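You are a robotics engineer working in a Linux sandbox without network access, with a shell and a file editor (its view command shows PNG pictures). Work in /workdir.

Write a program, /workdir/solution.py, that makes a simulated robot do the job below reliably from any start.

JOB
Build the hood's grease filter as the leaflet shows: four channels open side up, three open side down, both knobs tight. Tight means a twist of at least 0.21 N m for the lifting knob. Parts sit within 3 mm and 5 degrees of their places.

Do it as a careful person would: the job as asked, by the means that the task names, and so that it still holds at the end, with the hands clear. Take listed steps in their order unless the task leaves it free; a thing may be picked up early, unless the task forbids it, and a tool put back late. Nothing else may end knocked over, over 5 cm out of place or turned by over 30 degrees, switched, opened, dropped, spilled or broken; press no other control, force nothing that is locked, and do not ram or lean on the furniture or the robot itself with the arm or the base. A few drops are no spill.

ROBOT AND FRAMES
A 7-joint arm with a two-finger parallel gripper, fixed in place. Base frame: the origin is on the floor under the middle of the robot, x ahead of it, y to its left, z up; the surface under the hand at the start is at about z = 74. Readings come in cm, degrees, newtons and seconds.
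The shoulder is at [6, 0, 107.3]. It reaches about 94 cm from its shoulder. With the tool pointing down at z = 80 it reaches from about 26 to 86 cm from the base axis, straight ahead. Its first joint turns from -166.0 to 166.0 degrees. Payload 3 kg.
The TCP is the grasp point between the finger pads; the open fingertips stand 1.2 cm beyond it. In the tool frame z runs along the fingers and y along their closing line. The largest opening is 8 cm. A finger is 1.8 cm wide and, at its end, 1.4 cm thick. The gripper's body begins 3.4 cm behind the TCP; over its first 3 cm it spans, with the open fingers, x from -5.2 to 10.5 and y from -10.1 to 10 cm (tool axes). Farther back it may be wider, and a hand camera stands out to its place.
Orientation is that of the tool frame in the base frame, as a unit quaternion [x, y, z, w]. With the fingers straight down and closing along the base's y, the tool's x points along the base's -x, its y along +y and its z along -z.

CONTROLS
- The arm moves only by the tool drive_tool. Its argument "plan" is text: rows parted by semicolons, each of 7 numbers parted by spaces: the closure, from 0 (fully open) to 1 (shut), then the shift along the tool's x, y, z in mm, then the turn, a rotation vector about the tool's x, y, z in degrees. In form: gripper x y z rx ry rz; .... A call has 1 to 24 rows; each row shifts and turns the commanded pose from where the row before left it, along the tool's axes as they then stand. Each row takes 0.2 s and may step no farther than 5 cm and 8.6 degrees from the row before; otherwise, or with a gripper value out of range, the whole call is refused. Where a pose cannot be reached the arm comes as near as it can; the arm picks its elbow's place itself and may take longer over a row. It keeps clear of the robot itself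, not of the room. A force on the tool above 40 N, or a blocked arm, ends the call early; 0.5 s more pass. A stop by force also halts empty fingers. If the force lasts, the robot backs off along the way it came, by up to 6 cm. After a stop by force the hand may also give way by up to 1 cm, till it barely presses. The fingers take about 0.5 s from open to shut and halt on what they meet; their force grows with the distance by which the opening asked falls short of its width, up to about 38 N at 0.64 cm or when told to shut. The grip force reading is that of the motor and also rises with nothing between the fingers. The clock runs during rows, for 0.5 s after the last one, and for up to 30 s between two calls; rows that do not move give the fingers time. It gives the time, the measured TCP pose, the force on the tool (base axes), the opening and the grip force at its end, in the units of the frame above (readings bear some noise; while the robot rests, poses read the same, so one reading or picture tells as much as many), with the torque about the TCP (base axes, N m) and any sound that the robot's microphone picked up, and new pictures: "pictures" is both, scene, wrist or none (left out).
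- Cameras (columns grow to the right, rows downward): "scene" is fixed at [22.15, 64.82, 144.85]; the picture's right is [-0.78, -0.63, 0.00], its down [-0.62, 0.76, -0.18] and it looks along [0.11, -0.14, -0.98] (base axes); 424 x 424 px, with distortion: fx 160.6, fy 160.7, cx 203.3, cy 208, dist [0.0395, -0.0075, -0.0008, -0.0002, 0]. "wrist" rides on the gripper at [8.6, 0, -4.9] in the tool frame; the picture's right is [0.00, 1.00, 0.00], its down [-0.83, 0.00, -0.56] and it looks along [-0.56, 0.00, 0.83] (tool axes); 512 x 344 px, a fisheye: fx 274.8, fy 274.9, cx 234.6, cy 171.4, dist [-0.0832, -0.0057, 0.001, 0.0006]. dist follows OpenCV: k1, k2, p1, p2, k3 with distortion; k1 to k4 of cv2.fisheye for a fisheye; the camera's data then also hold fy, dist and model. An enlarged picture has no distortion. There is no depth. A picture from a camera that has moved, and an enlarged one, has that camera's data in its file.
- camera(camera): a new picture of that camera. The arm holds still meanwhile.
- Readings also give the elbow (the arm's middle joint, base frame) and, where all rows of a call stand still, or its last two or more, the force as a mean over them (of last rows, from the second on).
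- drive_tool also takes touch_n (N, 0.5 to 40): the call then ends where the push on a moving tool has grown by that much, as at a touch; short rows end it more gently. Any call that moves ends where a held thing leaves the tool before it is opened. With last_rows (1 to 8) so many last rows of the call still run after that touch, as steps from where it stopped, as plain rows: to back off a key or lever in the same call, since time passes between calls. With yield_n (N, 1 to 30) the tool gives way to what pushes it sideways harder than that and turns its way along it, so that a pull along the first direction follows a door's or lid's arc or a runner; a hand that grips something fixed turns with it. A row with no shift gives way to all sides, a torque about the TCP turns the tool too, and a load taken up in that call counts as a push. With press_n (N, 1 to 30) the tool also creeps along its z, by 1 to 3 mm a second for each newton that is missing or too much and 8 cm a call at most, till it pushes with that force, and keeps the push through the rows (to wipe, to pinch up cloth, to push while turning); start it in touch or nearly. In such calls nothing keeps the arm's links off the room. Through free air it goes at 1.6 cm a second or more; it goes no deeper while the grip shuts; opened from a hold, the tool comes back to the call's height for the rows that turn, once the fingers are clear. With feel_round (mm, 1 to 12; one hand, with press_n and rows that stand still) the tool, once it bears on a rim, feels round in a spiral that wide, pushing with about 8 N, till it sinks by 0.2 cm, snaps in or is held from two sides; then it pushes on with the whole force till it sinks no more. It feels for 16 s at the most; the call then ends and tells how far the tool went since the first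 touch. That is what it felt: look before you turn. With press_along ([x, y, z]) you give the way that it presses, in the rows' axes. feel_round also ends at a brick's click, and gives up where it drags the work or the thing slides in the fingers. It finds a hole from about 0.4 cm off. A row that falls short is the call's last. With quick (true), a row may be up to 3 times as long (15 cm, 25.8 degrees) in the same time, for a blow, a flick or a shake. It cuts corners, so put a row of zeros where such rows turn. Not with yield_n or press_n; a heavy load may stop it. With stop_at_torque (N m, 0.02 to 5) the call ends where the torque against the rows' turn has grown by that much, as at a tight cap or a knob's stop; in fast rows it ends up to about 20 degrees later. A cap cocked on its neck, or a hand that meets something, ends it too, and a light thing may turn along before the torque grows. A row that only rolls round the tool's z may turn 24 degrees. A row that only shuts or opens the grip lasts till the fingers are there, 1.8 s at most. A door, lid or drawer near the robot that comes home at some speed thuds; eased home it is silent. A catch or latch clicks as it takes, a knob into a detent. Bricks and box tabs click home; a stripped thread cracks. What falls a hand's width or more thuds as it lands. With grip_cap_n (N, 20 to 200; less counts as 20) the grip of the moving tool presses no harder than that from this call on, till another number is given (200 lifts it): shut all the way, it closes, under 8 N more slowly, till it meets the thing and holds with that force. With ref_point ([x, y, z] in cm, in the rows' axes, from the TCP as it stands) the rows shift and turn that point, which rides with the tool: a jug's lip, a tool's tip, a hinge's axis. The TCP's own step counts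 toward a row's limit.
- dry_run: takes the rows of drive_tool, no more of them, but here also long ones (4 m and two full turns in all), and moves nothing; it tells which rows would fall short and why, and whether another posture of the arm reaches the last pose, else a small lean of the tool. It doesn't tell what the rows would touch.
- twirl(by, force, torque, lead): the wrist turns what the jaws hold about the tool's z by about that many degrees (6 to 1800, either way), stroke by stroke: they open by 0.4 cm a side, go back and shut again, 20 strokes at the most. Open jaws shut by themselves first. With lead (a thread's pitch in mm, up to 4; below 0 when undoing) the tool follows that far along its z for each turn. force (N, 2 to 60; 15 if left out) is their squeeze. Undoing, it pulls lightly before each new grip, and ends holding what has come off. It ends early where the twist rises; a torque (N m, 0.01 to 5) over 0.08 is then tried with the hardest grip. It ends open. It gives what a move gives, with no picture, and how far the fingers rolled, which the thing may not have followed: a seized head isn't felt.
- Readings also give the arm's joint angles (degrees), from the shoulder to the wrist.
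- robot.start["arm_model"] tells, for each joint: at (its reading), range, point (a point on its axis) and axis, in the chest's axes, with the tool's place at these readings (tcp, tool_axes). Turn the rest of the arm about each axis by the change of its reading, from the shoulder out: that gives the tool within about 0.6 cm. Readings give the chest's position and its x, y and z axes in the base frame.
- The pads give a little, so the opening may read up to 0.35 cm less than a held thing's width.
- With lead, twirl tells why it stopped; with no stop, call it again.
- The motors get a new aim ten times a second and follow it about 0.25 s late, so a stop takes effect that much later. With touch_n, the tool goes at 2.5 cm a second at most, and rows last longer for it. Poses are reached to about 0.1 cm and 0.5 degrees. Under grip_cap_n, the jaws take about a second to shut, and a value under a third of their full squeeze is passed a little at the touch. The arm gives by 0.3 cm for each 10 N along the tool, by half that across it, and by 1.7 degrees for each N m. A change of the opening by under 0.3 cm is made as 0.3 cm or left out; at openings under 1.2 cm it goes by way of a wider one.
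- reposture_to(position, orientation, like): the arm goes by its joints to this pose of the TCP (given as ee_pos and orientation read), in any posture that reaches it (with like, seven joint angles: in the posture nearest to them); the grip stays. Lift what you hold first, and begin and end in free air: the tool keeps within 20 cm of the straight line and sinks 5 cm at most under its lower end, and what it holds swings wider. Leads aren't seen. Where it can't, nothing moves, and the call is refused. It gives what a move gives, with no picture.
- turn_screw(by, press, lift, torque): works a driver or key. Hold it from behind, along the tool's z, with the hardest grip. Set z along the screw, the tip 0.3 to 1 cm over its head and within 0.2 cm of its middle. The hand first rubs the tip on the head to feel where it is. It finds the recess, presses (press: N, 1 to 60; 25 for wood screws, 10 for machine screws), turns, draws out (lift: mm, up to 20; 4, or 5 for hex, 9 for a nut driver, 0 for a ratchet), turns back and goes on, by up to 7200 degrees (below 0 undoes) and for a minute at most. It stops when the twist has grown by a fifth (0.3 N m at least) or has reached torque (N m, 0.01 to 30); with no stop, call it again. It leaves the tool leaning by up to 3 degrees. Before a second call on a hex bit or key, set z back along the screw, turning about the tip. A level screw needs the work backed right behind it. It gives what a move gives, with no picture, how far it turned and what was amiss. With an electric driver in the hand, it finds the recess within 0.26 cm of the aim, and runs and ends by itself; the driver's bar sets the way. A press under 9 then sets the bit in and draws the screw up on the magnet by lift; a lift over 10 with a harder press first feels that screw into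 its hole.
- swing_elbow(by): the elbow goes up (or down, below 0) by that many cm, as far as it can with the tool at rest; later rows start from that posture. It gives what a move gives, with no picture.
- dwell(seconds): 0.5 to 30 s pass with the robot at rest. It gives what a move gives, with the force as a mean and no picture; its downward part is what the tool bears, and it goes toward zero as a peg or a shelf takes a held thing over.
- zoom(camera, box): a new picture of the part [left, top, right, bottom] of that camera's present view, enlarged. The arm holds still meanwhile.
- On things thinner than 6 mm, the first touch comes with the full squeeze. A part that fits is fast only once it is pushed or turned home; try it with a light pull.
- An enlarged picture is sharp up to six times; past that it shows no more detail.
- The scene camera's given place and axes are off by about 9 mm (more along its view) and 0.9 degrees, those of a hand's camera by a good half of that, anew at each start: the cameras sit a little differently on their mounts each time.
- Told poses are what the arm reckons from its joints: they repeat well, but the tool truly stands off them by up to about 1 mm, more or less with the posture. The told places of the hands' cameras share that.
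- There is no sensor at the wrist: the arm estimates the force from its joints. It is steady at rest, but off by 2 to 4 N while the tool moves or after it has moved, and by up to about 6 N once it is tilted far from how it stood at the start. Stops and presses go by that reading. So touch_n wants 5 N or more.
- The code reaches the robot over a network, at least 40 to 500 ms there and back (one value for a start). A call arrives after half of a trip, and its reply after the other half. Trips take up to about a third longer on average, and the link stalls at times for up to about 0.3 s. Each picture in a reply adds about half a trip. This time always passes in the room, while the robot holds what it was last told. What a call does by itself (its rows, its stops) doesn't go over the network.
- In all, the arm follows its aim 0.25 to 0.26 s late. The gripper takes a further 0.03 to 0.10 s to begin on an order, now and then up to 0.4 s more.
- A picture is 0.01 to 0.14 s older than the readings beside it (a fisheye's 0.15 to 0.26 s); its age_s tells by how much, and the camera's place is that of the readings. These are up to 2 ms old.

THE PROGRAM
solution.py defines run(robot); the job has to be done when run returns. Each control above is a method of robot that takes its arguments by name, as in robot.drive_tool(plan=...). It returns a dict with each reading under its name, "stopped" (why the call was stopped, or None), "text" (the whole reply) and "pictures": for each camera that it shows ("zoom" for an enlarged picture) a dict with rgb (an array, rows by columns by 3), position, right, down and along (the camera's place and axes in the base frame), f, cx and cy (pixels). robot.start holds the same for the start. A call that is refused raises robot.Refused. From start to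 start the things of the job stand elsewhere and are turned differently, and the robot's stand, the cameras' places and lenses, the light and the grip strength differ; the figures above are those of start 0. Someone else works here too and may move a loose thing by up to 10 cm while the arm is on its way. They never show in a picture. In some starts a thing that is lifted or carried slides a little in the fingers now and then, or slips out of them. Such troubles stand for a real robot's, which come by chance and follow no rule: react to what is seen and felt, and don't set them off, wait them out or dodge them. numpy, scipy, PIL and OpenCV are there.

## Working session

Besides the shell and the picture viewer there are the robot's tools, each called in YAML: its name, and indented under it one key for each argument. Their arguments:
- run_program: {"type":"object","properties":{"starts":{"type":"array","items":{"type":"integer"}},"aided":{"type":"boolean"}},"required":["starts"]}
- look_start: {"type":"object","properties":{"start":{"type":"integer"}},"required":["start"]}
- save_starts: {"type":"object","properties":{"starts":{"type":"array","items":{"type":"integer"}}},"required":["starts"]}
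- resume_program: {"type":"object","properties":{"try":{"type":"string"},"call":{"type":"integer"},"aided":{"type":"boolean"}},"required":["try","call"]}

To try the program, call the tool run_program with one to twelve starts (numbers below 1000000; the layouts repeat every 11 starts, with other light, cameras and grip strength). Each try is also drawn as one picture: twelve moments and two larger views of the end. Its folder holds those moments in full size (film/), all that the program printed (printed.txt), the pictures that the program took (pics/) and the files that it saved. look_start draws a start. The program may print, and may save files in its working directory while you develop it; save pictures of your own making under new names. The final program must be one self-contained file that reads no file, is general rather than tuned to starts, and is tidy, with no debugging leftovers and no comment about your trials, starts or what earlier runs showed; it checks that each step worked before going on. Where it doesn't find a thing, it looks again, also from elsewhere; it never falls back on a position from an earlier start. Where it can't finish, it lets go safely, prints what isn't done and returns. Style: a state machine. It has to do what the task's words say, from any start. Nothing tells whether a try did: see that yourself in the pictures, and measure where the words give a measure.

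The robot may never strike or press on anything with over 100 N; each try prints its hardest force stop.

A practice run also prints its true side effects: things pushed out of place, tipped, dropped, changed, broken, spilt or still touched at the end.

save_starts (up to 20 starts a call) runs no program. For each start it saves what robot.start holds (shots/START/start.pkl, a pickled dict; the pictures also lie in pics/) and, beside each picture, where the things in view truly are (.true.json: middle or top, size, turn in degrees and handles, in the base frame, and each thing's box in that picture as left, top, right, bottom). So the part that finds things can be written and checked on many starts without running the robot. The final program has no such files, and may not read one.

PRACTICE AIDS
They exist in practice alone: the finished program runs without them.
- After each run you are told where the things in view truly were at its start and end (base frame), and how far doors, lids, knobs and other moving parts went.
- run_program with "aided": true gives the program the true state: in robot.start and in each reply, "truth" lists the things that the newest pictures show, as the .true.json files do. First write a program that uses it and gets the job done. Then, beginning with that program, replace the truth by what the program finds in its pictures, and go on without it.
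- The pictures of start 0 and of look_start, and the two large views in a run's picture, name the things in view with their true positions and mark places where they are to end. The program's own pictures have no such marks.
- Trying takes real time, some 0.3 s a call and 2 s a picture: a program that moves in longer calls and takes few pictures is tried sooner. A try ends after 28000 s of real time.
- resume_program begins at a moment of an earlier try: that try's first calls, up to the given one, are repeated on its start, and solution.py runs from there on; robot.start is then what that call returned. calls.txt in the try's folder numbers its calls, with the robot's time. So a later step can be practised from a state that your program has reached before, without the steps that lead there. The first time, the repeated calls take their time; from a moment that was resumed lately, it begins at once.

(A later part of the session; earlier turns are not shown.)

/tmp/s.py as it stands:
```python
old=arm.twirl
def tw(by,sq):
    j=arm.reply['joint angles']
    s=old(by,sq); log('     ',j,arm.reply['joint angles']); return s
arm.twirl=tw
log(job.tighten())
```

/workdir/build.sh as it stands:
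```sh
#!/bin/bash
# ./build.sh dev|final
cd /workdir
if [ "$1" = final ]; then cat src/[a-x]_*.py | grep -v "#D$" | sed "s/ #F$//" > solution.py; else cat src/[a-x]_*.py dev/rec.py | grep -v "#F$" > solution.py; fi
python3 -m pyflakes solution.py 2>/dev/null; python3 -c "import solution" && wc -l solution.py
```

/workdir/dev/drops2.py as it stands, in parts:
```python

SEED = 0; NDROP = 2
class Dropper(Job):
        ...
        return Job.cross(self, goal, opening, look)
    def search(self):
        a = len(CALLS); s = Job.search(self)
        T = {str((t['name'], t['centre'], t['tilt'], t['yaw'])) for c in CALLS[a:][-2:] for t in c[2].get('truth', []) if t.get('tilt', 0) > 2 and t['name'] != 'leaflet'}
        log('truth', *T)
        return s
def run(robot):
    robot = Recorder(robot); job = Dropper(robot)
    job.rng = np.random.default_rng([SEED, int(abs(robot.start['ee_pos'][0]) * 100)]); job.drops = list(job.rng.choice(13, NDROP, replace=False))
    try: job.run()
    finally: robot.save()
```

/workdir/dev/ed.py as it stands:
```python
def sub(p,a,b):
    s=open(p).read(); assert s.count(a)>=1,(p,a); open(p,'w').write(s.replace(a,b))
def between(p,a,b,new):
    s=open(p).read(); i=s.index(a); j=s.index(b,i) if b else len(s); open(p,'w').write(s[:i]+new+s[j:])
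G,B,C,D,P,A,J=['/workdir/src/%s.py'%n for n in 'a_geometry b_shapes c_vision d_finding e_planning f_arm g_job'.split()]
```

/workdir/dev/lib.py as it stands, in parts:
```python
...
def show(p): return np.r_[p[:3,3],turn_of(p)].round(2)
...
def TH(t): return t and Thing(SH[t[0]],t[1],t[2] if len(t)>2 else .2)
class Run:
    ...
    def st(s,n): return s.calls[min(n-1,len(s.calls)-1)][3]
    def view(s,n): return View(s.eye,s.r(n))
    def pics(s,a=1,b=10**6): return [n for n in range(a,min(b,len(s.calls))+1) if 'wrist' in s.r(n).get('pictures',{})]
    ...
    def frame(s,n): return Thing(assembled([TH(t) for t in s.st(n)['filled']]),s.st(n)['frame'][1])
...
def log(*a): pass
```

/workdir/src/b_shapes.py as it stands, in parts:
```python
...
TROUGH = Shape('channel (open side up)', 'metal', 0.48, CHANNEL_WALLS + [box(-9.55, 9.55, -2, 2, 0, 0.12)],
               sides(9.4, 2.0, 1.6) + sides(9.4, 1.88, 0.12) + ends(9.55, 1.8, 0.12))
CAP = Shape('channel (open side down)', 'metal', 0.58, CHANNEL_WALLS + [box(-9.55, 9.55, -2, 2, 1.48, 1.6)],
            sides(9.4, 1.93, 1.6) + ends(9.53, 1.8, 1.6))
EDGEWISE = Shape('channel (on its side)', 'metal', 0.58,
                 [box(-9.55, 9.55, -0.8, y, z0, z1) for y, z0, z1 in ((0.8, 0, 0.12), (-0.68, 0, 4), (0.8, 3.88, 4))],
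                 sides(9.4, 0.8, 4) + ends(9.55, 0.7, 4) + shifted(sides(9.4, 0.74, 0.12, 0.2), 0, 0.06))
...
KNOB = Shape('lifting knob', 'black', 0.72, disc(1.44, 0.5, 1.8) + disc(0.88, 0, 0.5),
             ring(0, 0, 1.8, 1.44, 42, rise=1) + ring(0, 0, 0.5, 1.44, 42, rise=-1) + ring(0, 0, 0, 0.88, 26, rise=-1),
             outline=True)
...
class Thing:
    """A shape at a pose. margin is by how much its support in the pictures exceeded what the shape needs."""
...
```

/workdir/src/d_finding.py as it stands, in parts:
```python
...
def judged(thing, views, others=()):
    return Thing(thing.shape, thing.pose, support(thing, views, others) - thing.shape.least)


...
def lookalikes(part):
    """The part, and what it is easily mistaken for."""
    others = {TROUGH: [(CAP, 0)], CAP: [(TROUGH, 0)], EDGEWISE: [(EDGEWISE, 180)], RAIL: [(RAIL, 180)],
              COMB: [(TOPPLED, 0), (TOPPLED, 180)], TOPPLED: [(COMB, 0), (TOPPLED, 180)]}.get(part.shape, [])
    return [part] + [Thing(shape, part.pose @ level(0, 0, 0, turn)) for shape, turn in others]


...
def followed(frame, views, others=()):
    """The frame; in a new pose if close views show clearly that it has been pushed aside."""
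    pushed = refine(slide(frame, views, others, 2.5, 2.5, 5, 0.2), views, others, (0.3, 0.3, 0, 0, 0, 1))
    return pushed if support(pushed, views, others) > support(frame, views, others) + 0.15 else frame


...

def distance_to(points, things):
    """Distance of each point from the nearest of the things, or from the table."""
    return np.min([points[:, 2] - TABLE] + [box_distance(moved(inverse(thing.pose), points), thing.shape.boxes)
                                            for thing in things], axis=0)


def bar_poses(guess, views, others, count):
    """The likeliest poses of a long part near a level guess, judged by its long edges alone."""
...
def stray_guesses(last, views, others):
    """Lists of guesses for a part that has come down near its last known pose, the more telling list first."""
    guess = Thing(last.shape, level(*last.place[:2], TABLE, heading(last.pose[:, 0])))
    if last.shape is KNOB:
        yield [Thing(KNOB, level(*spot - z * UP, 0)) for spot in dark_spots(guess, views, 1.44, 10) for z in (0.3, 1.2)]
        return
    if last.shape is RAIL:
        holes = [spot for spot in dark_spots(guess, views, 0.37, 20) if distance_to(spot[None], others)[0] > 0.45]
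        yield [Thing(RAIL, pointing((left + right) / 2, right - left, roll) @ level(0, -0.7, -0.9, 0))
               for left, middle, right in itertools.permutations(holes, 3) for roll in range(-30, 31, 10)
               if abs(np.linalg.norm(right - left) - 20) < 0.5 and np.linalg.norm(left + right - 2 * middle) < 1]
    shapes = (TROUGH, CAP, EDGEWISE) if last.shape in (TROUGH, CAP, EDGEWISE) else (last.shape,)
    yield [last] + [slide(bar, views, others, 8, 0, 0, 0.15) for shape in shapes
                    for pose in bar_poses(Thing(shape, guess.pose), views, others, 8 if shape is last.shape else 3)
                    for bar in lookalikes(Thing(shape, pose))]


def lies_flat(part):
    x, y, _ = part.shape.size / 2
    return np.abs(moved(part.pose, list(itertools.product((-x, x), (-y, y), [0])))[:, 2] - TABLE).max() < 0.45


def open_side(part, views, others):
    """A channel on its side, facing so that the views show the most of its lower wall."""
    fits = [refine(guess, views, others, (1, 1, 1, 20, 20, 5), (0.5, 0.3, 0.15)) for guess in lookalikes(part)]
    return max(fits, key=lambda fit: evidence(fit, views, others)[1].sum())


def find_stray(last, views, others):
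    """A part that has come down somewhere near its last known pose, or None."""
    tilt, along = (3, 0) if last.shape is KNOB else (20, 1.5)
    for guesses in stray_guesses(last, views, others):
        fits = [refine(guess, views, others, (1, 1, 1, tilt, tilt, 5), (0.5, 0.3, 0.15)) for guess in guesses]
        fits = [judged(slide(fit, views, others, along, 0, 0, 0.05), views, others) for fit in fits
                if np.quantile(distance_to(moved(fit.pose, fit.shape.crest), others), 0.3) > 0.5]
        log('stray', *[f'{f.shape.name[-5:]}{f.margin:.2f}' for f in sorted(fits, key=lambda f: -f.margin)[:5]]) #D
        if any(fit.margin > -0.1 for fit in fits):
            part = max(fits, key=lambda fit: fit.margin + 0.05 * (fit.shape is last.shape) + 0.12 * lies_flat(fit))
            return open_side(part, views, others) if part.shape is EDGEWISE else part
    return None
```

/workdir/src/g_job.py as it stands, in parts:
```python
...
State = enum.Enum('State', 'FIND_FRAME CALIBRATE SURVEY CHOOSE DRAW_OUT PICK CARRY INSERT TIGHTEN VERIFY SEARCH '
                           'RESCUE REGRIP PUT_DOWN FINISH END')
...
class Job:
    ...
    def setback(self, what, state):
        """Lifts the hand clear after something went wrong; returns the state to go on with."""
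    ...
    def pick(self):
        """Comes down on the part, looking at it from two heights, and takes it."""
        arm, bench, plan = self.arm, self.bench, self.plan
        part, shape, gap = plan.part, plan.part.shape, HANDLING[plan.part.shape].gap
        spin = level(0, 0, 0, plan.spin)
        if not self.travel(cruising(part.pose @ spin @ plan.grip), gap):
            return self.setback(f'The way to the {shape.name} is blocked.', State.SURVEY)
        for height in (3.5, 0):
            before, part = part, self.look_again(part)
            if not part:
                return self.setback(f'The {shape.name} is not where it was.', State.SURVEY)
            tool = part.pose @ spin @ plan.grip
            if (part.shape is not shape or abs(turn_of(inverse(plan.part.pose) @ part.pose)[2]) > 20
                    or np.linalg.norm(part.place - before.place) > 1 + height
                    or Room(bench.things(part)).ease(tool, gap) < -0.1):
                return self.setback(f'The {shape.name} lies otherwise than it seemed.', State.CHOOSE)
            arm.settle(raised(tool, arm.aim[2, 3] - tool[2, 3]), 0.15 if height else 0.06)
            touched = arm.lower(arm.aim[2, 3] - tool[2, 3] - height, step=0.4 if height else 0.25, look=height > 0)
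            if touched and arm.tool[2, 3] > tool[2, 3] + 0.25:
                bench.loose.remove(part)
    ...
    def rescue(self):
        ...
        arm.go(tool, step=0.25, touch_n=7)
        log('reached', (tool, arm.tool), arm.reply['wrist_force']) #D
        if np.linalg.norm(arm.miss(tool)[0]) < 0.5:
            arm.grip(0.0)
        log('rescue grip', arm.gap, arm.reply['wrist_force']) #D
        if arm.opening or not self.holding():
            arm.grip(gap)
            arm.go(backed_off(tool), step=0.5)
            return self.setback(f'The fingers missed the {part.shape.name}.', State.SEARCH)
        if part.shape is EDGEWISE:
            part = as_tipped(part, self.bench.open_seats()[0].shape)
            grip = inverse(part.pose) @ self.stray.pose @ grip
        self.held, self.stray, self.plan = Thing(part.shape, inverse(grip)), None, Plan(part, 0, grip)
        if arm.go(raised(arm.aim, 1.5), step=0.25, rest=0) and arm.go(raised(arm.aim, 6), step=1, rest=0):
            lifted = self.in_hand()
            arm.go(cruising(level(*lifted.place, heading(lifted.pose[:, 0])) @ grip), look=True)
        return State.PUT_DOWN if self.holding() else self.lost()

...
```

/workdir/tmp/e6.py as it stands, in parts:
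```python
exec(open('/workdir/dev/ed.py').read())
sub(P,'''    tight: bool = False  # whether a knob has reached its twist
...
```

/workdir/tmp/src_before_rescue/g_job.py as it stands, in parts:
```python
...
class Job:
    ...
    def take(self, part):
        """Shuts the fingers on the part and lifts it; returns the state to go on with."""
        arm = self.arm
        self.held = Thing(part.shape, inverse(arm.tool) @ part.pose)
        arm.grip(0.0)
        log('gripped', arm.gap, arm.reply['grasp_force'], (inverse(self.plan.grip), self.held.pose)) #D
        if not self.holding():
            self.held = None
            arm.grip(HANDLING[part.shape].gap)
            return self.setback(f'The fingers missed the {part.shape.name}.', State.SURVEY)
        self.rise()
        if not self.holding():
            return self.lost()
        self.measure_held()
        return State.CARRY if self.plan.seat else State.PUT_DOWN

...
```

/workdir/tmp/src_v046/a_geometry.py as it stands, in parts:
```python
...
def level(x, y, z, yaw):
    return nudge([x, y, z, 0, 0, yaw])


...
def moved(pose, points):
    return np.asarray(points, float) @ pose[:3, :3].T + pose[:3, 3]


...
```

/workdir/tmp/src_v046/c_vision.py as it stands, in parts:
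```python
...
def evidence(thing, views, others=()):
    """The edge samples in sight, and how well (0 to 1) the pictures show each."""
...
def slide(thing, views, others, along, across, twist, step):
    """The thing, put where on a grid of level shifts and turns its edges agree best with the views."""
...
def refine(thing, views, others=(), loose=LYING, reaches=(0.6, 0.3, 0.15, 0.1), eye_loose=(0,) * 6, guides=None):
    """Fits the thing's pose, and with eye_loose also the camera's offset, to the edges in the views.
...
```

```bash
cd /workdir; python3 - <<'E'
exec(open('/workdir/dev/ed.py').read())
sub(D,"""def distance_to(points, things):""","""SURE = 0.1  # the margin from which a fit is not easily made up of other things' edges


def distance_to(points, things):""")
between(D,"    shapes = (TROUGH, CAP, EDGEWISE) if","def lies_flat","""    shapes = (TROUGH, CAP, EDGEWISE) if last.shape in (TROUGH, CAP, EDGEWISE) else (last.shape,)
    for turn in (0, 60, -60):
        bars = [Thing(shape, pose) for shape in shapes for pose in bar_poses(
            Thing(shape, guess.pose @ level(0, 0, 0, turn)), views, others, 8 if shape is last.shape else 3)]
        yield [last] + [slide(other, views, others, 8, 0, 0, 0.15) for bar in bars for other in lookalikes(bar)]


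""")
between(D,"def open_side",None,'''def open_side(part, views, others):
    """A channel on its side, facing so that the views show the most of its lower wall."""
    fits = [refine(guess, views, others, (1, 1, 1, 20, 20, 5), (0.5, 0.3, 0.15)) for guess in lookalikes(part)]
    return judged(max(fits, key=lambda fit: evidence(fit, views, others)[1].sum()), views, others)


def find_stray(last, views, others):
    """A part that has come down somewhere near its last known pose, or None."""
    (tilt, along), fits = (3, 0) if last.shape is KNOB else (20, 1.5), []
    for guesses in stray_guesses(last, views, others):
        rough = [refine(guess, views, others, (1, 1, 1, tilt, tilt, 5), (0.5, 0.3, 0.15)) for guess in guesses]
        fits += [judged(slide(fit, views, others, along, 0, 0, 0.05), views, others) for fit in rough
                 if np.quantile(distance_to(moved(fit.pose, fit.shape.crest), others), 0.3) > 0.5]
        log('stray', *[f'{f.shape.name[-5:]}{f.margin:.2f}' for f in sorted(fits, key=lambda f: -f.margin)[:5]]) #D
        if any(fit.margin > SURE for fit in fits):
            break
    if not any(fit.margin > -0.1 for fit in fits):
        return None
    part = max(fits, key=lambda fit: fit.margin + 0.05 * (fit.shape is last.shape) + 0.12 * lies_flat(fit))
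    return open_side(part, views, others) if part.shape is EDGEWISE else part
''')
sub(J,"""        if not part:
            self.searches += 1
            return self.setback(f'The {self.stray.shape.name} is not in sight.'""","""        if not part or (part.margin < SURE and not self.searches):
            self.searches += 1
            return self.setback(f'The {self.stray.shape.name} is not in sight.'""")
sub(J,"""            return self.setback(f'The fingers missed the {part.shape.name}.', State.SEARCH)
        if part.shape is EDGEWISE""","""            return self.setback(f'The fingers missed the {part.shape.name}.', State.SURVEY)
        if part.shape is EDGEWISE""")
E
cat > tmp/reg.py <<'E'
exec(open('/workdir/dev/lib.py').read())
import re,multiprocessing as mp
def job(a):
    name,n,line=a
    try:
        R=Run(name); st=R.st(n)
        ns=[k for k in R.pics(n-12,n) if 'search' in R.st(k)['state']][-6:]
        V=[R.view(k) for k in ns]; last=TH(st['stray']); others=[R.frame(n),TH(st['leaflet'])]+[TH(t) for t in st['loose']]
        others[0]=followed(others[0],V) if np.linalg.norm(others[0].place-last.place)<20 else others[0]
        for o in others[2:]:
            if np.linalg.norm(o.place-last.place)<25: o.pose=refine(o,V,[others[0]],(.5,.5,0,0,0,2)).pose
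        t=time.time(); p=find_stray(last,V,others); old=np.array(re.findall(r'\[(.*?)\]',line)[0].split(),float)
        same=p and p.shape.name in line and np.linalg.norm(p.place-old[:3])<.3
        return f"{name} {n} {'same' if same else 'DIFF'} {p and p.shape.name} {p and show(p.pose)} {p and round(p.margin,2)} old {line.split()[-2]} {'' if same else line} {time.time()-t:.0f}s"
    except Exception as e: return f'{name} {n} ERR {e!r}'
A=[]
for f in sorted(glob.glob('/workdir/runs/0[34]*/log.txt')):
    name=f.split('/')[-2]
    if name[:3] in('033','041','044','048','035'):
        for l in open(f):
            if ' found ' in l: A.append((name,int(l.split()[0]),l.strip()))
with mp.Pool(min(6,os.cpu_count())) as P:
    for r in P.imap(job,A): print(r,flush=True)
E
nproc; OMP_NUM_THREADS=1 timeout 570 python3 tmp/reg.py 2>&1 | cut -c1-260
```

```text
2
033_start0 76 same channel (open side up) [ 24.89  48.45  77.7    3.17  12.07 -81.41] 0.31 old 0.31  9s
033_start0 422 same lifting knob [43.59 27.84 74.01 -0.99  0.58  0.84] 0.19 old 0.19  1s
033_start1 85 same channel (open side up) [42.56 44.57 75.32 -5.31 -6.36  2.11] 0.28 old 0.28  8s
033_start1 390 same lifting knob [59.71 51.41 73.64 -1.76  0.88  1.85] 0.2 old 0.20  1s
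033_start1 501 ERR IndexError('list index out of range')
033_start1 510 ERR IndexError('list index out of range')
033_start1 519 ERR IndexError('list index out of range')
033_start10 36 same channel (open side up) [-12.89  67.11  74.12  -0.77   0.08 -22.81] 0.38 old 0.38  8s
033_start10 77 same channel (open side down) [  44.89   16.12   74.01   -0.19    1.24 -146.92] 0.36 old 0.36  8s
033_start10 132 ERR AttributeError("'NoneType' object has no attribute 'place'")
033_start10 141 ERR AttributeError("'NoneType' object has no attribute 'place'")
033_start10 150 ERR AttributeError("'NoneType' object has no attribute 'place'")
033_start2 127 same spacer comb [  46.63   27.02   77.5     2.84   27.63 -143.81] 0.33 old 0.33  7s
033_start2 213 same channel (open side down) [  47.58   -6.22   74.05    0.58   -0.79 -157.58] 0.36 old 0.36  8s
033_start3 119 same channel (open side up) [  23.78   43.78   77.55  -23.36   20.47 -142.57] 0.25 old 0.25  8s
033_start3 247 same channel (open side down) [20.17 56.63 74.05  0.91  0.15 49.82] 0.36 old 0.36  8s
033_start3 347 same end rail [ 42.23  39.43  78.19   0.29  -0.19 -51.39] 0.24 old 0.24  2s
033_start3 491 ERR IndexError('list index out of range')
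033_start3 500 ERR IndexError('list index out of range')
033_start3 509 ERR IndexError('list index out of range')
033_start4 78 same channel (open side up) [  17.11   45.31   76.63  -15.73   -8.97 -116.08] 0.35 old 0.35  9s
033_start4 325 ERR IndexError('list index out of range')
033_start4 334 ERR IndexError('list index out of range')
033_start4 343 ERR IndexError('list index out of range')
033_start5 236 same channel (open side up) [  36.32   23.42   74.09   -0.05    0.27 -135.  ] 0.37 old 0.37  8s
033_start5 245 ERR AttributeError("'NoneType' object has no attribute 'place'")
033_start5 254 ERR AttributeError("'NoneType' object has no attribute 'place'")
033_start5 263 ERR AttributeError("'NoneType' object has no attribute 'place'")
033_start6 259 same channel (open side down) [ 53.68   3.66  76.96 -11.72  -8.78 -93.98] 0.15 old 0.15  8s
033_start6 313 same end rail [ 42.72   3.88  78.15   0.18  -0.49 174.84] 0.25 old 0.25  2s
033_start7 129 same channel (open side up) [ 29.98  43.84  77.36 -41.99  26.17 -38.39] 0.16 old 0.16  8s
033_start7 261 same channel (open side down) [ 30.5   31.64  78.1   -1.05   0.98 -87.14] 0.08 old 0.08  22s
033_start8 121 same channel (open side up) [ 42.18  23.07  78.1   -7.74 -23.39 -37.9 ] 0.13 old 0.13  8s
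033_start8 398 same lifting knob [39.44 -5.64 73.71 -0.08  0.53  0.01] 0.1 old 0.10  1s
033_start9 182 same channel (open side down) [  46.23   -8.21   74.06   -0.19    1.22 -166.25] 0.34 old 0.34  8s
033_start9 235 same channel (open side down) [ 54.84  19.2   77.26  -4.54  -4.51 -96.04] 0.21 old 0.21  8s
035_start34 372 DIFF None None None old 0.18 372 found lifting knob [32.41 38.39 78.99 -0.45 -0.64 2.85] [0.32 -11.42 4.99 -0.17 -0.79 48.62] 0.18 6 1s
035_start34 387 DIFF None None None old 0.18 387 found lifting knob [32.74 35.34 78.99 -0.28 -0.47 -7.48] [2.74 -13.31 4.99 -0.08 -0.56 38.30] 0.18 6 1s
035_start34 405 same lifting knob [33.08 32.48 79.   -0.91 -0.55 -4.4 ] 0.15 old 0.15  1s
035_start34 439 same lifting knob [50.6  19.6  79.02 -1.62  0.41 -5.83] 0.19 old 0.19  1s
035_start34 467 same lifting knob [57.11  8.69 79.02 -0.33  0.05  4.15] 0.18 old 0.18  2s
035_start37 218 same spacer comb [ 28.41  63.76  74.07   2.86  -0.83 -29.5 ] 0.27 old 0.27  6s
035_start37 271 same channel (open side down) [  43.19   20.66   74.04   -0.12    1.3  -141.35] 0.35 old 0.35  8s
035_start40 369 DIFF None None None old 0.18 369 found lifting knob [34.15 34.57 79.02 -0.03 -0.51 -3.68] [-0.43 -10.21 5.02 -0.16 -0.50 -32.88] 0.18 6 1s
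035_start40 402 same lifting knob [39.82 15.24 78.99 -0.8   0.4  -7.66] 0.18 old 0.18  1s
035_start40 427 same lifting knob [46.64 15.81 79.01 -1.21  1.28  0.93] 0.18 old 0.18  1s
035_start40 449 same lifting knob [52.67 15.74 78.91  0.5   0.37  0.02] 0.18 old 0.18  1s
035_start42 68 same channel (open side up) [  44.23   -7.45   74.09    0.24   -0.29 -178.25] 0.41 old 0.41  8s
035_start42 283 same end rail [  73.04  -16.06   74.11   -0.47    1.   -104.76] 0.35 old 0.35  1s
035_start43 175 same spacer comb [23.16 73.05 74.08  4.49  2.14 50.24] 0.31 old 0.31  7s
035_start43 371 same lifting knob [18.82 29.27 79.22  0.07 -0.72  0.04] 0.08 old 0.08  1s
035_start43 390 same lifting knob [ 7.33 43.08 79.24 -0.4  -0.33 -1.7 ] 0.13 old 0.13  1s
035_start43 418 same lifting knob [ 7.85 53.13 79.24  0.6  -0.88  0.94] 0.17 old 0.17  1s
041_start47 202 same channel (open side down) [  55.59   14.11   74.05   -0.5     1.76 -138.33] 0.35 old 0.35  8s
041_start48 36 same channel (open side up) [  15.22   44.59   74.13    0.08    0.31 -114.58] 0.4 old 0.40  8s
041_start51 143 same spacer comb [ 12.02  71.27  74.03  -0.68   0.25 -46.58] 0.32 old 0.32  6s
044_start68 286 same channel (open side down) [  44.12   -3.55   74.01   -0.05    2.17 -169.3 ] 0.33 old 0.33  8s
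044_start68 340 same end rail [  47.75    9.28   78.53    2.96  -12.07 -173.27] 0.23 old 0.23  4s
044_start68 395 same end rail [ 72.2   -6.8   74.08  -0.51   0.56 -70.9 ] 0.33 old 0.33  2s
044_start69 188 same channel (open side down) [  55.54   14.11   74.01   -0.52    1.96 -137.72] 0.35 old 0.35  8s
044_start71 34 same channel (open side up) [  44.13   12.63   74.07   -0.41    0.94 -128.27] 0.42 old 0.41  9s
044_start71 181 same spacer comb [18.57 77.26 74.21  6.3   1.14 30.02] 0.28 old 0.28  4s
044_start73 190 same channel (open side down) [  44.89   19.01   74.02   -0.22    0.74 -125.29] 0.35 old 0.35  8s
044_start73 298 same end rail [ 70.59  34.1   74.06   0.08   0.29 136.39] 0.35 old 0.35  2s
044_start75 157 same spacer comb [ 66.08  50.89  74.1    4.46  -0.56 -19.4 ] 0.31 old 0.31  5s
044_start75 196 same channel (open side down) [ 44.94 -15.63  74.03  -0.51  -1.35 172.35] 0.35 old 0.35  8s
044_start76 59 same channel (open side up) [  46.04   16.11   74.07   -0.04    0.33 -137.32] 0.43 old 0.43  8s
044_start76 106 same channel (open side up) [ 5.06 60.38 74.08  1.15  0.25 36.53] 0.4 old 0.40  8s
044_start76 140 same channel (open side up) [  27.37   39.05   74.35    0.05    1.14 -136.5 ] 0.36 old 0.36  8s
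048_start84 37 DIFF channel (on its side) [  10.03   51.85   74.96   -7.84    0.03 -166.23] 0.23 old -0.05 37 found channel (open side up) [25.85 44.18 77.76 -59.61 34.55 -54.40] [-3.08 2.34 3.76 -51.83 50.70 -79.14] -0.05 6 23s
048_start84 62 same channel (open side up) [ 21.25  41.79  76.43  10.97   5.5  -64.18] 0.02 old 0.02  23s
048_start84 76 same channel (open side up) [ 20.93  41.69  76.06   8.41   9.73 -63.43] 0.07 old 0.07  24s
048_start84 92 same channel (open side up) [ 20.76  41.66  75.86  11.32   9.54 -61.96] 0.08 old 0.08  23s
048_start84 108 same channel (open side up) [ 20.7   41.7   75.79  10.83  10.39 -61.56] 0.09 old 0.09  23s
048_start84 121 same channel (open side up) [ 21.13  40.76  76.24   0.97  -0.16 -62.45] -0.01 old -0.01  23s
048_start84 137 same channel (open side up) [ 22.06  39.78  74.97   0.89   2.2  -63.97] 0.05 old 0.05  23s
```

```bash
cd /workdir; ./build.sh dev; sed -e 's/SEED = 0; NDROP = 2/SEED = 5; NDROP = 4/' -e 's/rng.choice(13/rng.choice(11/' -e 's/^    def search(self):/    def choose(self):\n        return State.FINISH if len(self.bench.filled) == 11 else Job.choose(self)\n    def search(self):/' dev/drops2.py > dev/drops3.py; cat dev/drops3.py >> solution.py; python3 -c "import solution"
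```

```text
1777 solution.py
```

run_program:
  starts: [11,12,13,14,15,16,17,18,19,20,21]
  aided: true

```text
start 11: the program ran to its end; ended at 1078 s after 429 calls; force stops 0; side effects: none; picture: runs/051_start11/film.png
truly, at the start (base frame, cm): filter frame middle [34.3, 46.3, 77.2], turned -140.0 degrees; baffle channel middle [14.5, 54.8, 74.8], turned -26.0 degrees; baffle channel middle [46.3, 21.9, 74.8], turned -44.0 degrees; baffle channel middle [2.5, 65.2, 74.8], turned -42.0 degrees; baffle channel middle [-2.7, 79.5, 74.8], turned 24.0 degrees; baffle channel middle [41.6, 26.0, 74.8], turned 138.0 degrees; baffle channel middle [8.8, 61.2, 74.8], turned 135.0 degrees; baffle channel middle [52.3, 14.7, 74.8], turned 141.0 degrees; spacer comb middle [18.3, 76.2, 74.8], turned -49.0 degrees; end rail middle [60.3, 30.4, 74.4], turned -46.0 degrees; spacer comb middle [30.3, 82.6, 74.8], turned 148.0 degrees; end rail middle [65.9, 35.5, 74.4], turned -47.0 degrees; lifting knob middle [71.3, 10.6, 74.9], turned 57.0 degrees; lifting knob middle [64.6, 15.7, 74.9], turned -148.0 degrees; leaflet middle [63.6, 62.0, 87.3], turned -41.0 degrees
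truly, at the end (base frame, cm): filter frame middle [34.2, 46.3, 77.2], turned -140.0 degrees; baffle channel middle [36.6, 48.2, 75.1], turned -140.0 degrees; baffle channel middle [27.4, 40.5, 75.1], turned 40.0 degrees; baffle channel middle [31.9, 44.4, 75.1], turned 40.0 degrees; baffle channel middle [41.1, 52.1, 75.1], turned 40.0 degrees; baffle channel middle [38.7, 50.2, 77.2], turned -140.0 degrees; baffle channel middle [29.6, 42.4, 77.2], turned -139.0 degrees; baffle channel middle [34.2, 46.3, 77.2], turned -140.0 degrees; spacer comb middle [38.1, 41.7, 76.7], turned -140.0 degrees; end rail middle [40.8, 38.7, 78.6], turned -140.0 degrees; spacer comb middle [30.3, 50.9, 76.7], turned 40.0 degrees; end rail middle [27.7, 54.1, 78.6], turned 40.0 degrees; lifting knob middle [71.3, 10.6, 74.9], turned 57.0 degrees; lifting knob middle [64.6, 15.7, 74.9], turned -148.0 degrees; leaflet middle [63.6, 62.0, 87.3], turned -41.0 degrees
Not fitted: lifting knob, lifting knob

start 12: the program ran to its end; ended at 1612 s after 503 calls; force stops 0; side effects: none; picture: runs/051_start12/film.png
truly, at the start (base frame, cm): filter frame middle [40.3, 46.5, 77.2], turned -46.0 degrees; baffle channel middle [20.6, 54.4, 74.8], turned -51.0 degrees; baffle channel middle [52.4, 22.3, 74.8], turned -46.0 degrees; baffle channel middle [11.3, 65.0, 74.8], turned -47.0 degrees; baffle channel middle [1.4, 76.8, 74.8], turned -135.0 degrees; baffle channel middle [48.8, 28.3, 74.8], turned 135.0 degrees; baffle channel middle [15.9, 61.2, 74.8], turned 135.0 degrees; baffle channel middle [58.7, 15.7, 74.8], turned 130.0 degrees; spacer comb middle [22.8, 72.4, 74.8], turned -47.0 degrees; end rail middle [66.7, 31.9, 74.4], turned -54.0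 degrees; spacer comb middle [36.1, 74.2, 74.8], turned -55.0 degrees; end rail middle [75.2, 33.4, 74.4], turned 135.0 degrees; lifting knob middle [59.2, 6.6, 74.9], turned 150.0 degrees; lifting knob middle [81.9, 41.1, 74.9], turned 76.0 degrees
truly, at the end (base frame, cm): 
Not fitted: channel (open side down), channel (open side down), channel (open side down), end rail, end rail, lifting knob, lifting knob

start 13: the program ran to its end; ended at 1235 s after 496 calls; force stops 1, the hardest at 46 N; side effects: none; picture: runs/051_start13/film.png
truly, at the start (base frame, cm): filter frame middle [46.7, 19.4, 77.2], turned 7.0 degrees; baffle channel middle [45.9, 37.7, 74.8], turned -83.0 degrees; baffle channel middle [45.5, -5.5, 74.8], turned 93.0 degrees; baffle channel middle [41.4, 55.3, 74.8], turned -84.0 degrees; baffle channel middle [52.3, 71.3, 74.8], turned 0.0 degrees; baffle channel middle [44.4, 1.5, 74.8], turned 87.0 degrees; baffle channel middle [44.2, 46.6, 74.8], turned 97.0 degrees; baffle channel middle [43.8, -16.6, 74.8], turned 92.0 degrees; spacer comb middle [60.4, 51.7, 74.8], turned -95.0 degrees; end rail middle [60.1, -9.2, 74.4], turned -92.0 degrees; spacer comb middle [67.8, 55.2, 74.8], turned 87.0 degrees; end rail middle [72.4, -6.8, 74.4], turned -70.0 degrees; lifting knob middle [42.0, -27.7, 74.9], turned -63.0 degrees; lifting knob middle [52.0, -24.0, 74.9], turned 121.0 degrees
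truly, at the end (base frame, cm): filter frame middle [46.7, 19.4, 77.2], turned 7.0 degrees; baffle channel middle [43.7, 19.1, 75.1], turned -172.0 degrees; baffle channel middle [37.9, 18.4, 75.1], turned -173.0 degrees; baffle channel middle [55.7, 20.5, 75.1], turned -173.0 degrees; baffle channel middle [49.8, 19.9, 75.1], turned 7.0 degrees; baffle channel middle [52.6, 20.2, 77.2], turned -172.0 degrees; baffle channel middle [40.7, 18.7, 77.2], turned -173.0 degrees; baffle channel middle [46.7, 19.4, 77.2], turned -172.0 degrees; spacer comb middle [47.5, 13.4, 76.7], turned -173.0 degrees; end rail middle [48.0, 9.5, 78.6], turned -173.0 degrees; spacer comb middle [45.9, 25.4, 76.7], turned 7.0 degrees; end rail middle [45.5, 29.5, 78.6], turned 7.0 degrees; lifting knob middle [42.0, -27.7, 74.9], turned -63.0 degrees
Not fitted: lifting knob, lifting knob

start 14: the program ran to its end; ended at 1129 s after 429 calls; force stops 0; side effects: none; picture: runs/051_start14/film.png
truly, at the start (base frame, cm): 
truly, at the end (base frame, cm): filter frame middle [33.9, 38.4, 77.2], turned 137.0 degrees; baffle channel middle [36.1, 36.4, 75.1], turned -43.0 degrees; baffle channel middle [40.5, 32.3, 75.1], turned -43.0 degrees; baffle channel middle [27.4, 44.7, 75.1], turned -43.0 degrees; baffle channel middle [31.8, 40.5, 75.1], turned -44.0 degrees; baffle channel middle [38.3, 34.4, 77.2], turned 137.0 degrees; baffle channel middle [34.0, 38.5, 77.2], turned 137.0 degrees; baffle channel middle [29.6, 42.5, 77.2], turned 137.0 degrees; spacer comb middle [29.7, 34.1, 76.7], turned 136.0 degrees; end rail middle [40.7, 45.8, 78.6], turned -43.0 degrees; spacer comb middle [38.0, 42.9, 76.7], turned -44.0 degrees; end rail middle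 [26.9, 31.2, 78.6], turned 137.0 degrees; lifting knob middle [70.8, 3.0, 74.9], turned 129.0 degrees; lifting knob middle [74.8, 14.5, 74.9], turned -119.0 degrees
Not fitted: lifting knob, lifting knob

start 15: the program ran to its end; ended at 1115 s after 420 calls; force stops 0; side effects: none; picture: runs/051_start15/film.png
truly, at the start (base frame, cm): 
truly, at the end (base frame, cm): filter frame middle [32.0, 37.8, 77.2], turned -136.0 degrees; baffle channel middle [38.5, 44.1, 75.1], turned 44.0 degrees; baffle channel middle [34.2, 40.0, 75.1], turned -136.0 degrees; baffle channel middle [29.8, 35.8, 75.1], turned -136.0 degrees; baffle channel middle [25.4, 31.6, 75.1], turned 44.0 degrees; baffle channel middle [36.4, 42.0, 77.2], turned 44.0 degrees; baffle channel middle [27.5, 33.7, 77.2], turned -136.0 degrees; baffle channel middle [31.9, 37.8, 77.2], turned -135.0 degrees; spacer comb middle [36.2, 33.5, 76.7], turned -136.0 degrees; end rail middle [39.1, 30.6, 78.6], turned -136.0 degrees; spacer comb middle [27.8, 42.1, 76.7], turned -136.0 degrees; end rail middle [25.0, 45.0, 78.6], turned 44.0 degrees; lifting knob middle [66.9, 0.7, 74.9], turned -161.0 degrees; lifting knob middle [62.9, 9.3, 74.9], turned 102.0 degrees
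Not fitted: lifting knob, lifting knob

start 16: the program ran to its end; ended at 807 s after 255 calls; force stops 0; side effects: none; picture: runs/051_start16/film.png
truly, at the start (base frame, cm): 
truly, at the end (base frame, cm): filter frame middle [39.7, 30.4, 78.3], turned -32.0 degrees; baffle channel middle [24.9, 50.3, 74.8], turned 120.0 degrees; baffle channel middle [52.7, 13.7, 74.8], turned 142.0 degrees; baffle channel middle [68.9, 29.6, 74.8], turned 60.0 degrees; baffle channel middle [22.0, 41.4, 74.8], turned -60.0 degrees; baffle channel middle [38.6, 20.7, 74.8], turned 149.0 degrees; baffle channel middle [7.9, 54.1, 74.8], turned 132.0 degrees; baffle channel middle [55.5, 8.1, 74.8], turned 132.0 degrees; spacer comb middle [14.4, 67.8, 74.8], turned -44.0 degrees; end rail middle [73.7, 37.8, 74.4], turned 164.0 degrees; spacer comb middle [23.8, 80.6, 74.8], turned -150.0 degrees; end rail middle [62.8, 21.3, 74.4], turned -38.0 degrees; lifting knob middle [61.1, 3.7, 74.9], turned 31.0 degrees; lifting knob middle [53.2, -4.1, 74.9], turned -142.0 degrees; leaflet middle [47.3, 61.6, 87.3], turned -42.0 degrees
Not fitted: channel (open side up), channel (open side up), channel (open side up), channel (open side up), spacer comb, spacer comb, channel (open side down), channel (open side down), channel (open side down), end rail, end rail, lifting knob, lifting knob

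start 17: the program ran to its end; ended at 1208 s after 431 calls; force stops 2, the hardest at 40 N; side effects: none; picture: runs/051_start17/film.png
truly, at the start (base frame, cm): filter frame middle [48.3, 9.0, 77.2], turned 175.0 degrees; baffle channel middle [44.9, 27.5, 74.8], turned -80.0 degrees; baffle channel middle [43.1, -17.3, 74.8], turned -84.0 degrees; baffle channel middle [51.6, 63.1, 74.8], turned -86.0 degrees; baffle channel middle [42.6, 49.8, 74.8], turned 71.0 degrees; baffle channel middle [41.2, -9.2, 74.8], turned 90.0 degrees; baffle channel middle [45.7, 36.4, 74.8], turned 87.0 degrees; baffle channel middle [42.3, -24.9, 74.8], turned 89.0 degrees; spacer comb middle [58.5, 42.5, 74.8], turned -90.0 degrees; end rail middle [60.3, -19.0, 74.4], turned -83.0 degrees; spacer comb middle [64.6, 38.6, 74.8], turned -87.0 degrees; end rail middle [79.2, -23.6, 74.4], turned -128.0 degrees; lifting knob middle [36.1, -38.2, 74.9], turned 129.0 degrees; lifting knob middle [42.6, -31.7, 74.9], turned -57.0 degrees; leaflet middle [78.0, 14.5, 87.3], turned -88.0 degrees
truly, at the end (base frame, cm): filter frame middle [48.2, 9.0, 77.2], turned 175.0 degrees; baffle channel middle [45.2, 9.3, 75.1], turned -5.0 degrees; baffle channel middle [39.2, 9.7, 75.1], turned -5.0 degrees; baffle channel middle [51.3, 8.8, 75.1], turned -5.0 degrees; baffle channel middle [57.3, 8.3, 75.1], turned -5.0 degrees; baffle channel middle [54.2, 8.6, 77.2], turned 175.0 degrees; baffle channel middle [42.2, 9.6, 77.2], turned 176.0 degrees; baffle channel middle [48.2, 9.1, 77.2], turned 175.0 degrees; spacer comb middle [47.8, 3.0, 76.7], turned 175.0 degrees; end rail middle [47.5, -1.0, 78.6], turned 175.0 degrees; spacer comb middle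 [48.7, 15.0, 76.7], turned 175.0 degrees; end rail middle [49.2, 19.0, 78.6], turned -5.0 degrees; lifting knob middle [36.1, -38.2, 74.9], turned 129.0 degrees; lifting knob middle [42.6, -31.7, 74.9], turned -57.0 degrees; leaflet middle [78.0, 14.5, 87.3], turned -88.0 degrees
Not fitted: lifting knob, lifting knob

start 18: the program ran to its end; ended at 1367 s after 493 calls; force stops 0; side effects: none; picture: runs/051_start18/film.png
truly, at the start (base frame, cm): 
truly, at the end (base frame, cm): filter frame middle [29.8, 43.7, 77.2], turned -152.0 degrees; baffle channel middle [32.5, 45.1, 75.1], turned -152.0 degrees; baffle channel middle [21.9, 39.4, 75.1], turned 28.0 degrees; baffle channel middle [27.2, 42.2, 75.1], turned -151.0 degrees; baffle channel middle [37.8, 47.9, 75.1], turned 28.0 degrees; baffle channel middle [35.2, 46.5, 77.2], turned -152.0 degrees; baffle channel middle [24.5, 40.9, 77.2], turned -151.0 degrees; baffle channel middle [29.8, 43.8, 77.2], turned -151.0 degrees; spacer comb middle [32.7, 38.4, 76.7], turned -152.0 degrees; end rail middle [34.6, 34.8, 78.6], turned -152.0 degrees; spacer comb middle [27.0, 48.9, 76.7], turned -151.0 degrees; end rail middle [25.1, 52.5, 78.6], turned 28.0 degrees; lifting knob middle [50.3, 2.2, 74.9], turned -136.0 degrees; lifting knob middle [66.4, 8.7, 74.9], turned -128.0 degrees; leaflet middle [53.4, 69.7, 87.3], turned -55.0 degrees
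Not fitted: lifting knob, lifting knob

start 19: the program ran to its end; ended at 764 s after 266 calls; force stops 0; side effects: none; picture: runs/051_start19/film.png
truly, at the start (base frame, cm): 
truly, at the end (base frame, cm): 
Not fitted: channel (open side up), channel (open side up), channel (open side up), spacer comb, spacer comb, channel (open side down), channel (open side down), channel (open side down), end rail, end rail, lifting knob, lifting knob

start 20: the program ran to its end; ended at 1058 s after 401 calls; force stops 0; side effects: none; picture: runs/051_start20/film.png
truly, at the start (base frame, cm): filter frame middle [49.5, 20.8, 77.2], turned 176.0 degrees; baffle channel middle [45.0, 37.7, 74.8], turned -92.0 degrees; baffle channel middle [44.2, -7.5, 74.8], turned -88.0 degrees; baffle channel middle [42.4, 55.2, 74.8], turned -100.0 degrees; baffle channel middle [37.4, 73.1, 74.8], turned 166.0 degrees; baffle channel middle [45.0, -0.2, 74.8], turned 91.0 degrees; baffle channel middle [45.2, 46.3, 74.8], turned 98.0 degrees; baffle channel middle [45.1, -15.3, 74.8], turned 82.0 degrees; spacer comb middle [59.0, 50.5, 74.8], turned -90.0 degrees; end rail middle [58.9, -12.7, 74.4], turned -90.0 degrees; spacer comb middle [73.9, 52.0, 74.8], turned 163.0 degrees; end rail middle [73.2, -16.3, 74.4], turned -105.0 degrees; lifting knob middle [44.1, -28.4, 74.9], turned 179.0 degrees; lifting knob middle [37.2, -27.5, 74.9], turned 101.0 degrees
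truly, at the end (base frame, cm): filter frame middle [49.4, 20.8, 77.2], turned 176.0 degrees; baffle channel middle [52.4, 20.7, 75.1], turned 176.0 degrees; baffle channel middle [40.4, 21.5, 75.1], turned -4.0 degrees; baffle channel middle [46.3, 21.0, 75.1], turned 176.0 degrees; baffle channel middle [58.3, 20.1, 75.1], turned 176.0 degrees; baffle channel middle [43.4, 21.2, 77.2], turned 177.0 degrees; baffle channel middle [55.4, 20.5, 77.2], turned 176.0 degrees; baffle channel middle [49.3, 20.9, 77.2], turned 176.0 degrees; spacer comb middle [49.0, 14.8, 76.7], turned 176.0 degrees; end rail middle [50.1, 30.8, 78.6], turned -4.0 degrees; spacer comb middle [49.8, 26.8, 76.7], turned -4.0 degrees; end rail middle [48.8, 10.8, 78.6], turned 176.0 degrees; lifting knob middle [44.1, -28.4, 74.9], turned 179.0 degrees; lifting knob middle [37.2, -27.5, 74.9], turned 101.0 degrees; leaflet middle [79.3, 20.6, 87.3], turned -98.0 degrees
Not fitted: lifting knob, lifting knob

start 21: the program ran to its end; ended at 1474 s after 486 calls; force stops 0; side effects: none; picture: runs/051_start21/film.png
truly, at the start (base frame, cm): 
truly, at the end (base frame, cm): filter frame middle [28.6, 37.7, 77.2], turned 134.0 degrees; baffle channel middle [26.6, 40.0, 75.1], turned -45.0 degrees; baffle channel middle [30.7, 35.4, 75.1], turned 134.0 degrees; baffle channel middle [35.0, 31.3, 75.1], turned 134.0 degrees; baffle channel middle [22.4, 44.3, 75.1], turned -46.0 degrees; baffle channel middle [28.7, 37.8, 77.2], turned 134.0 degrees; baffle channel middle [32.9, 33.5, 77.2], turned -45.0 degrees; baffle channel middle [24.5, 42.1, 77.2], turned 134.0 degrees; spacer comb middle [24.4, 33.6, 76.7], turned -46.0 degrees; end rail middle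 [35.8, 44.8, 78.6], turned -45.0 degrees; spacer comb middle [32.9, 41.9, 76.7], turned -46.0 degrees; end rail middle [21.3, 30.6, 78.6], turned 134.0 degrees; lifting knob middle [66.8, -5.1, 74.9], turned 124.0 degrees; lifting knob middle [71.8, 12.4, 74.9], turned -108.0 degrees
Not fitted: lifting knob, lifting knob
```

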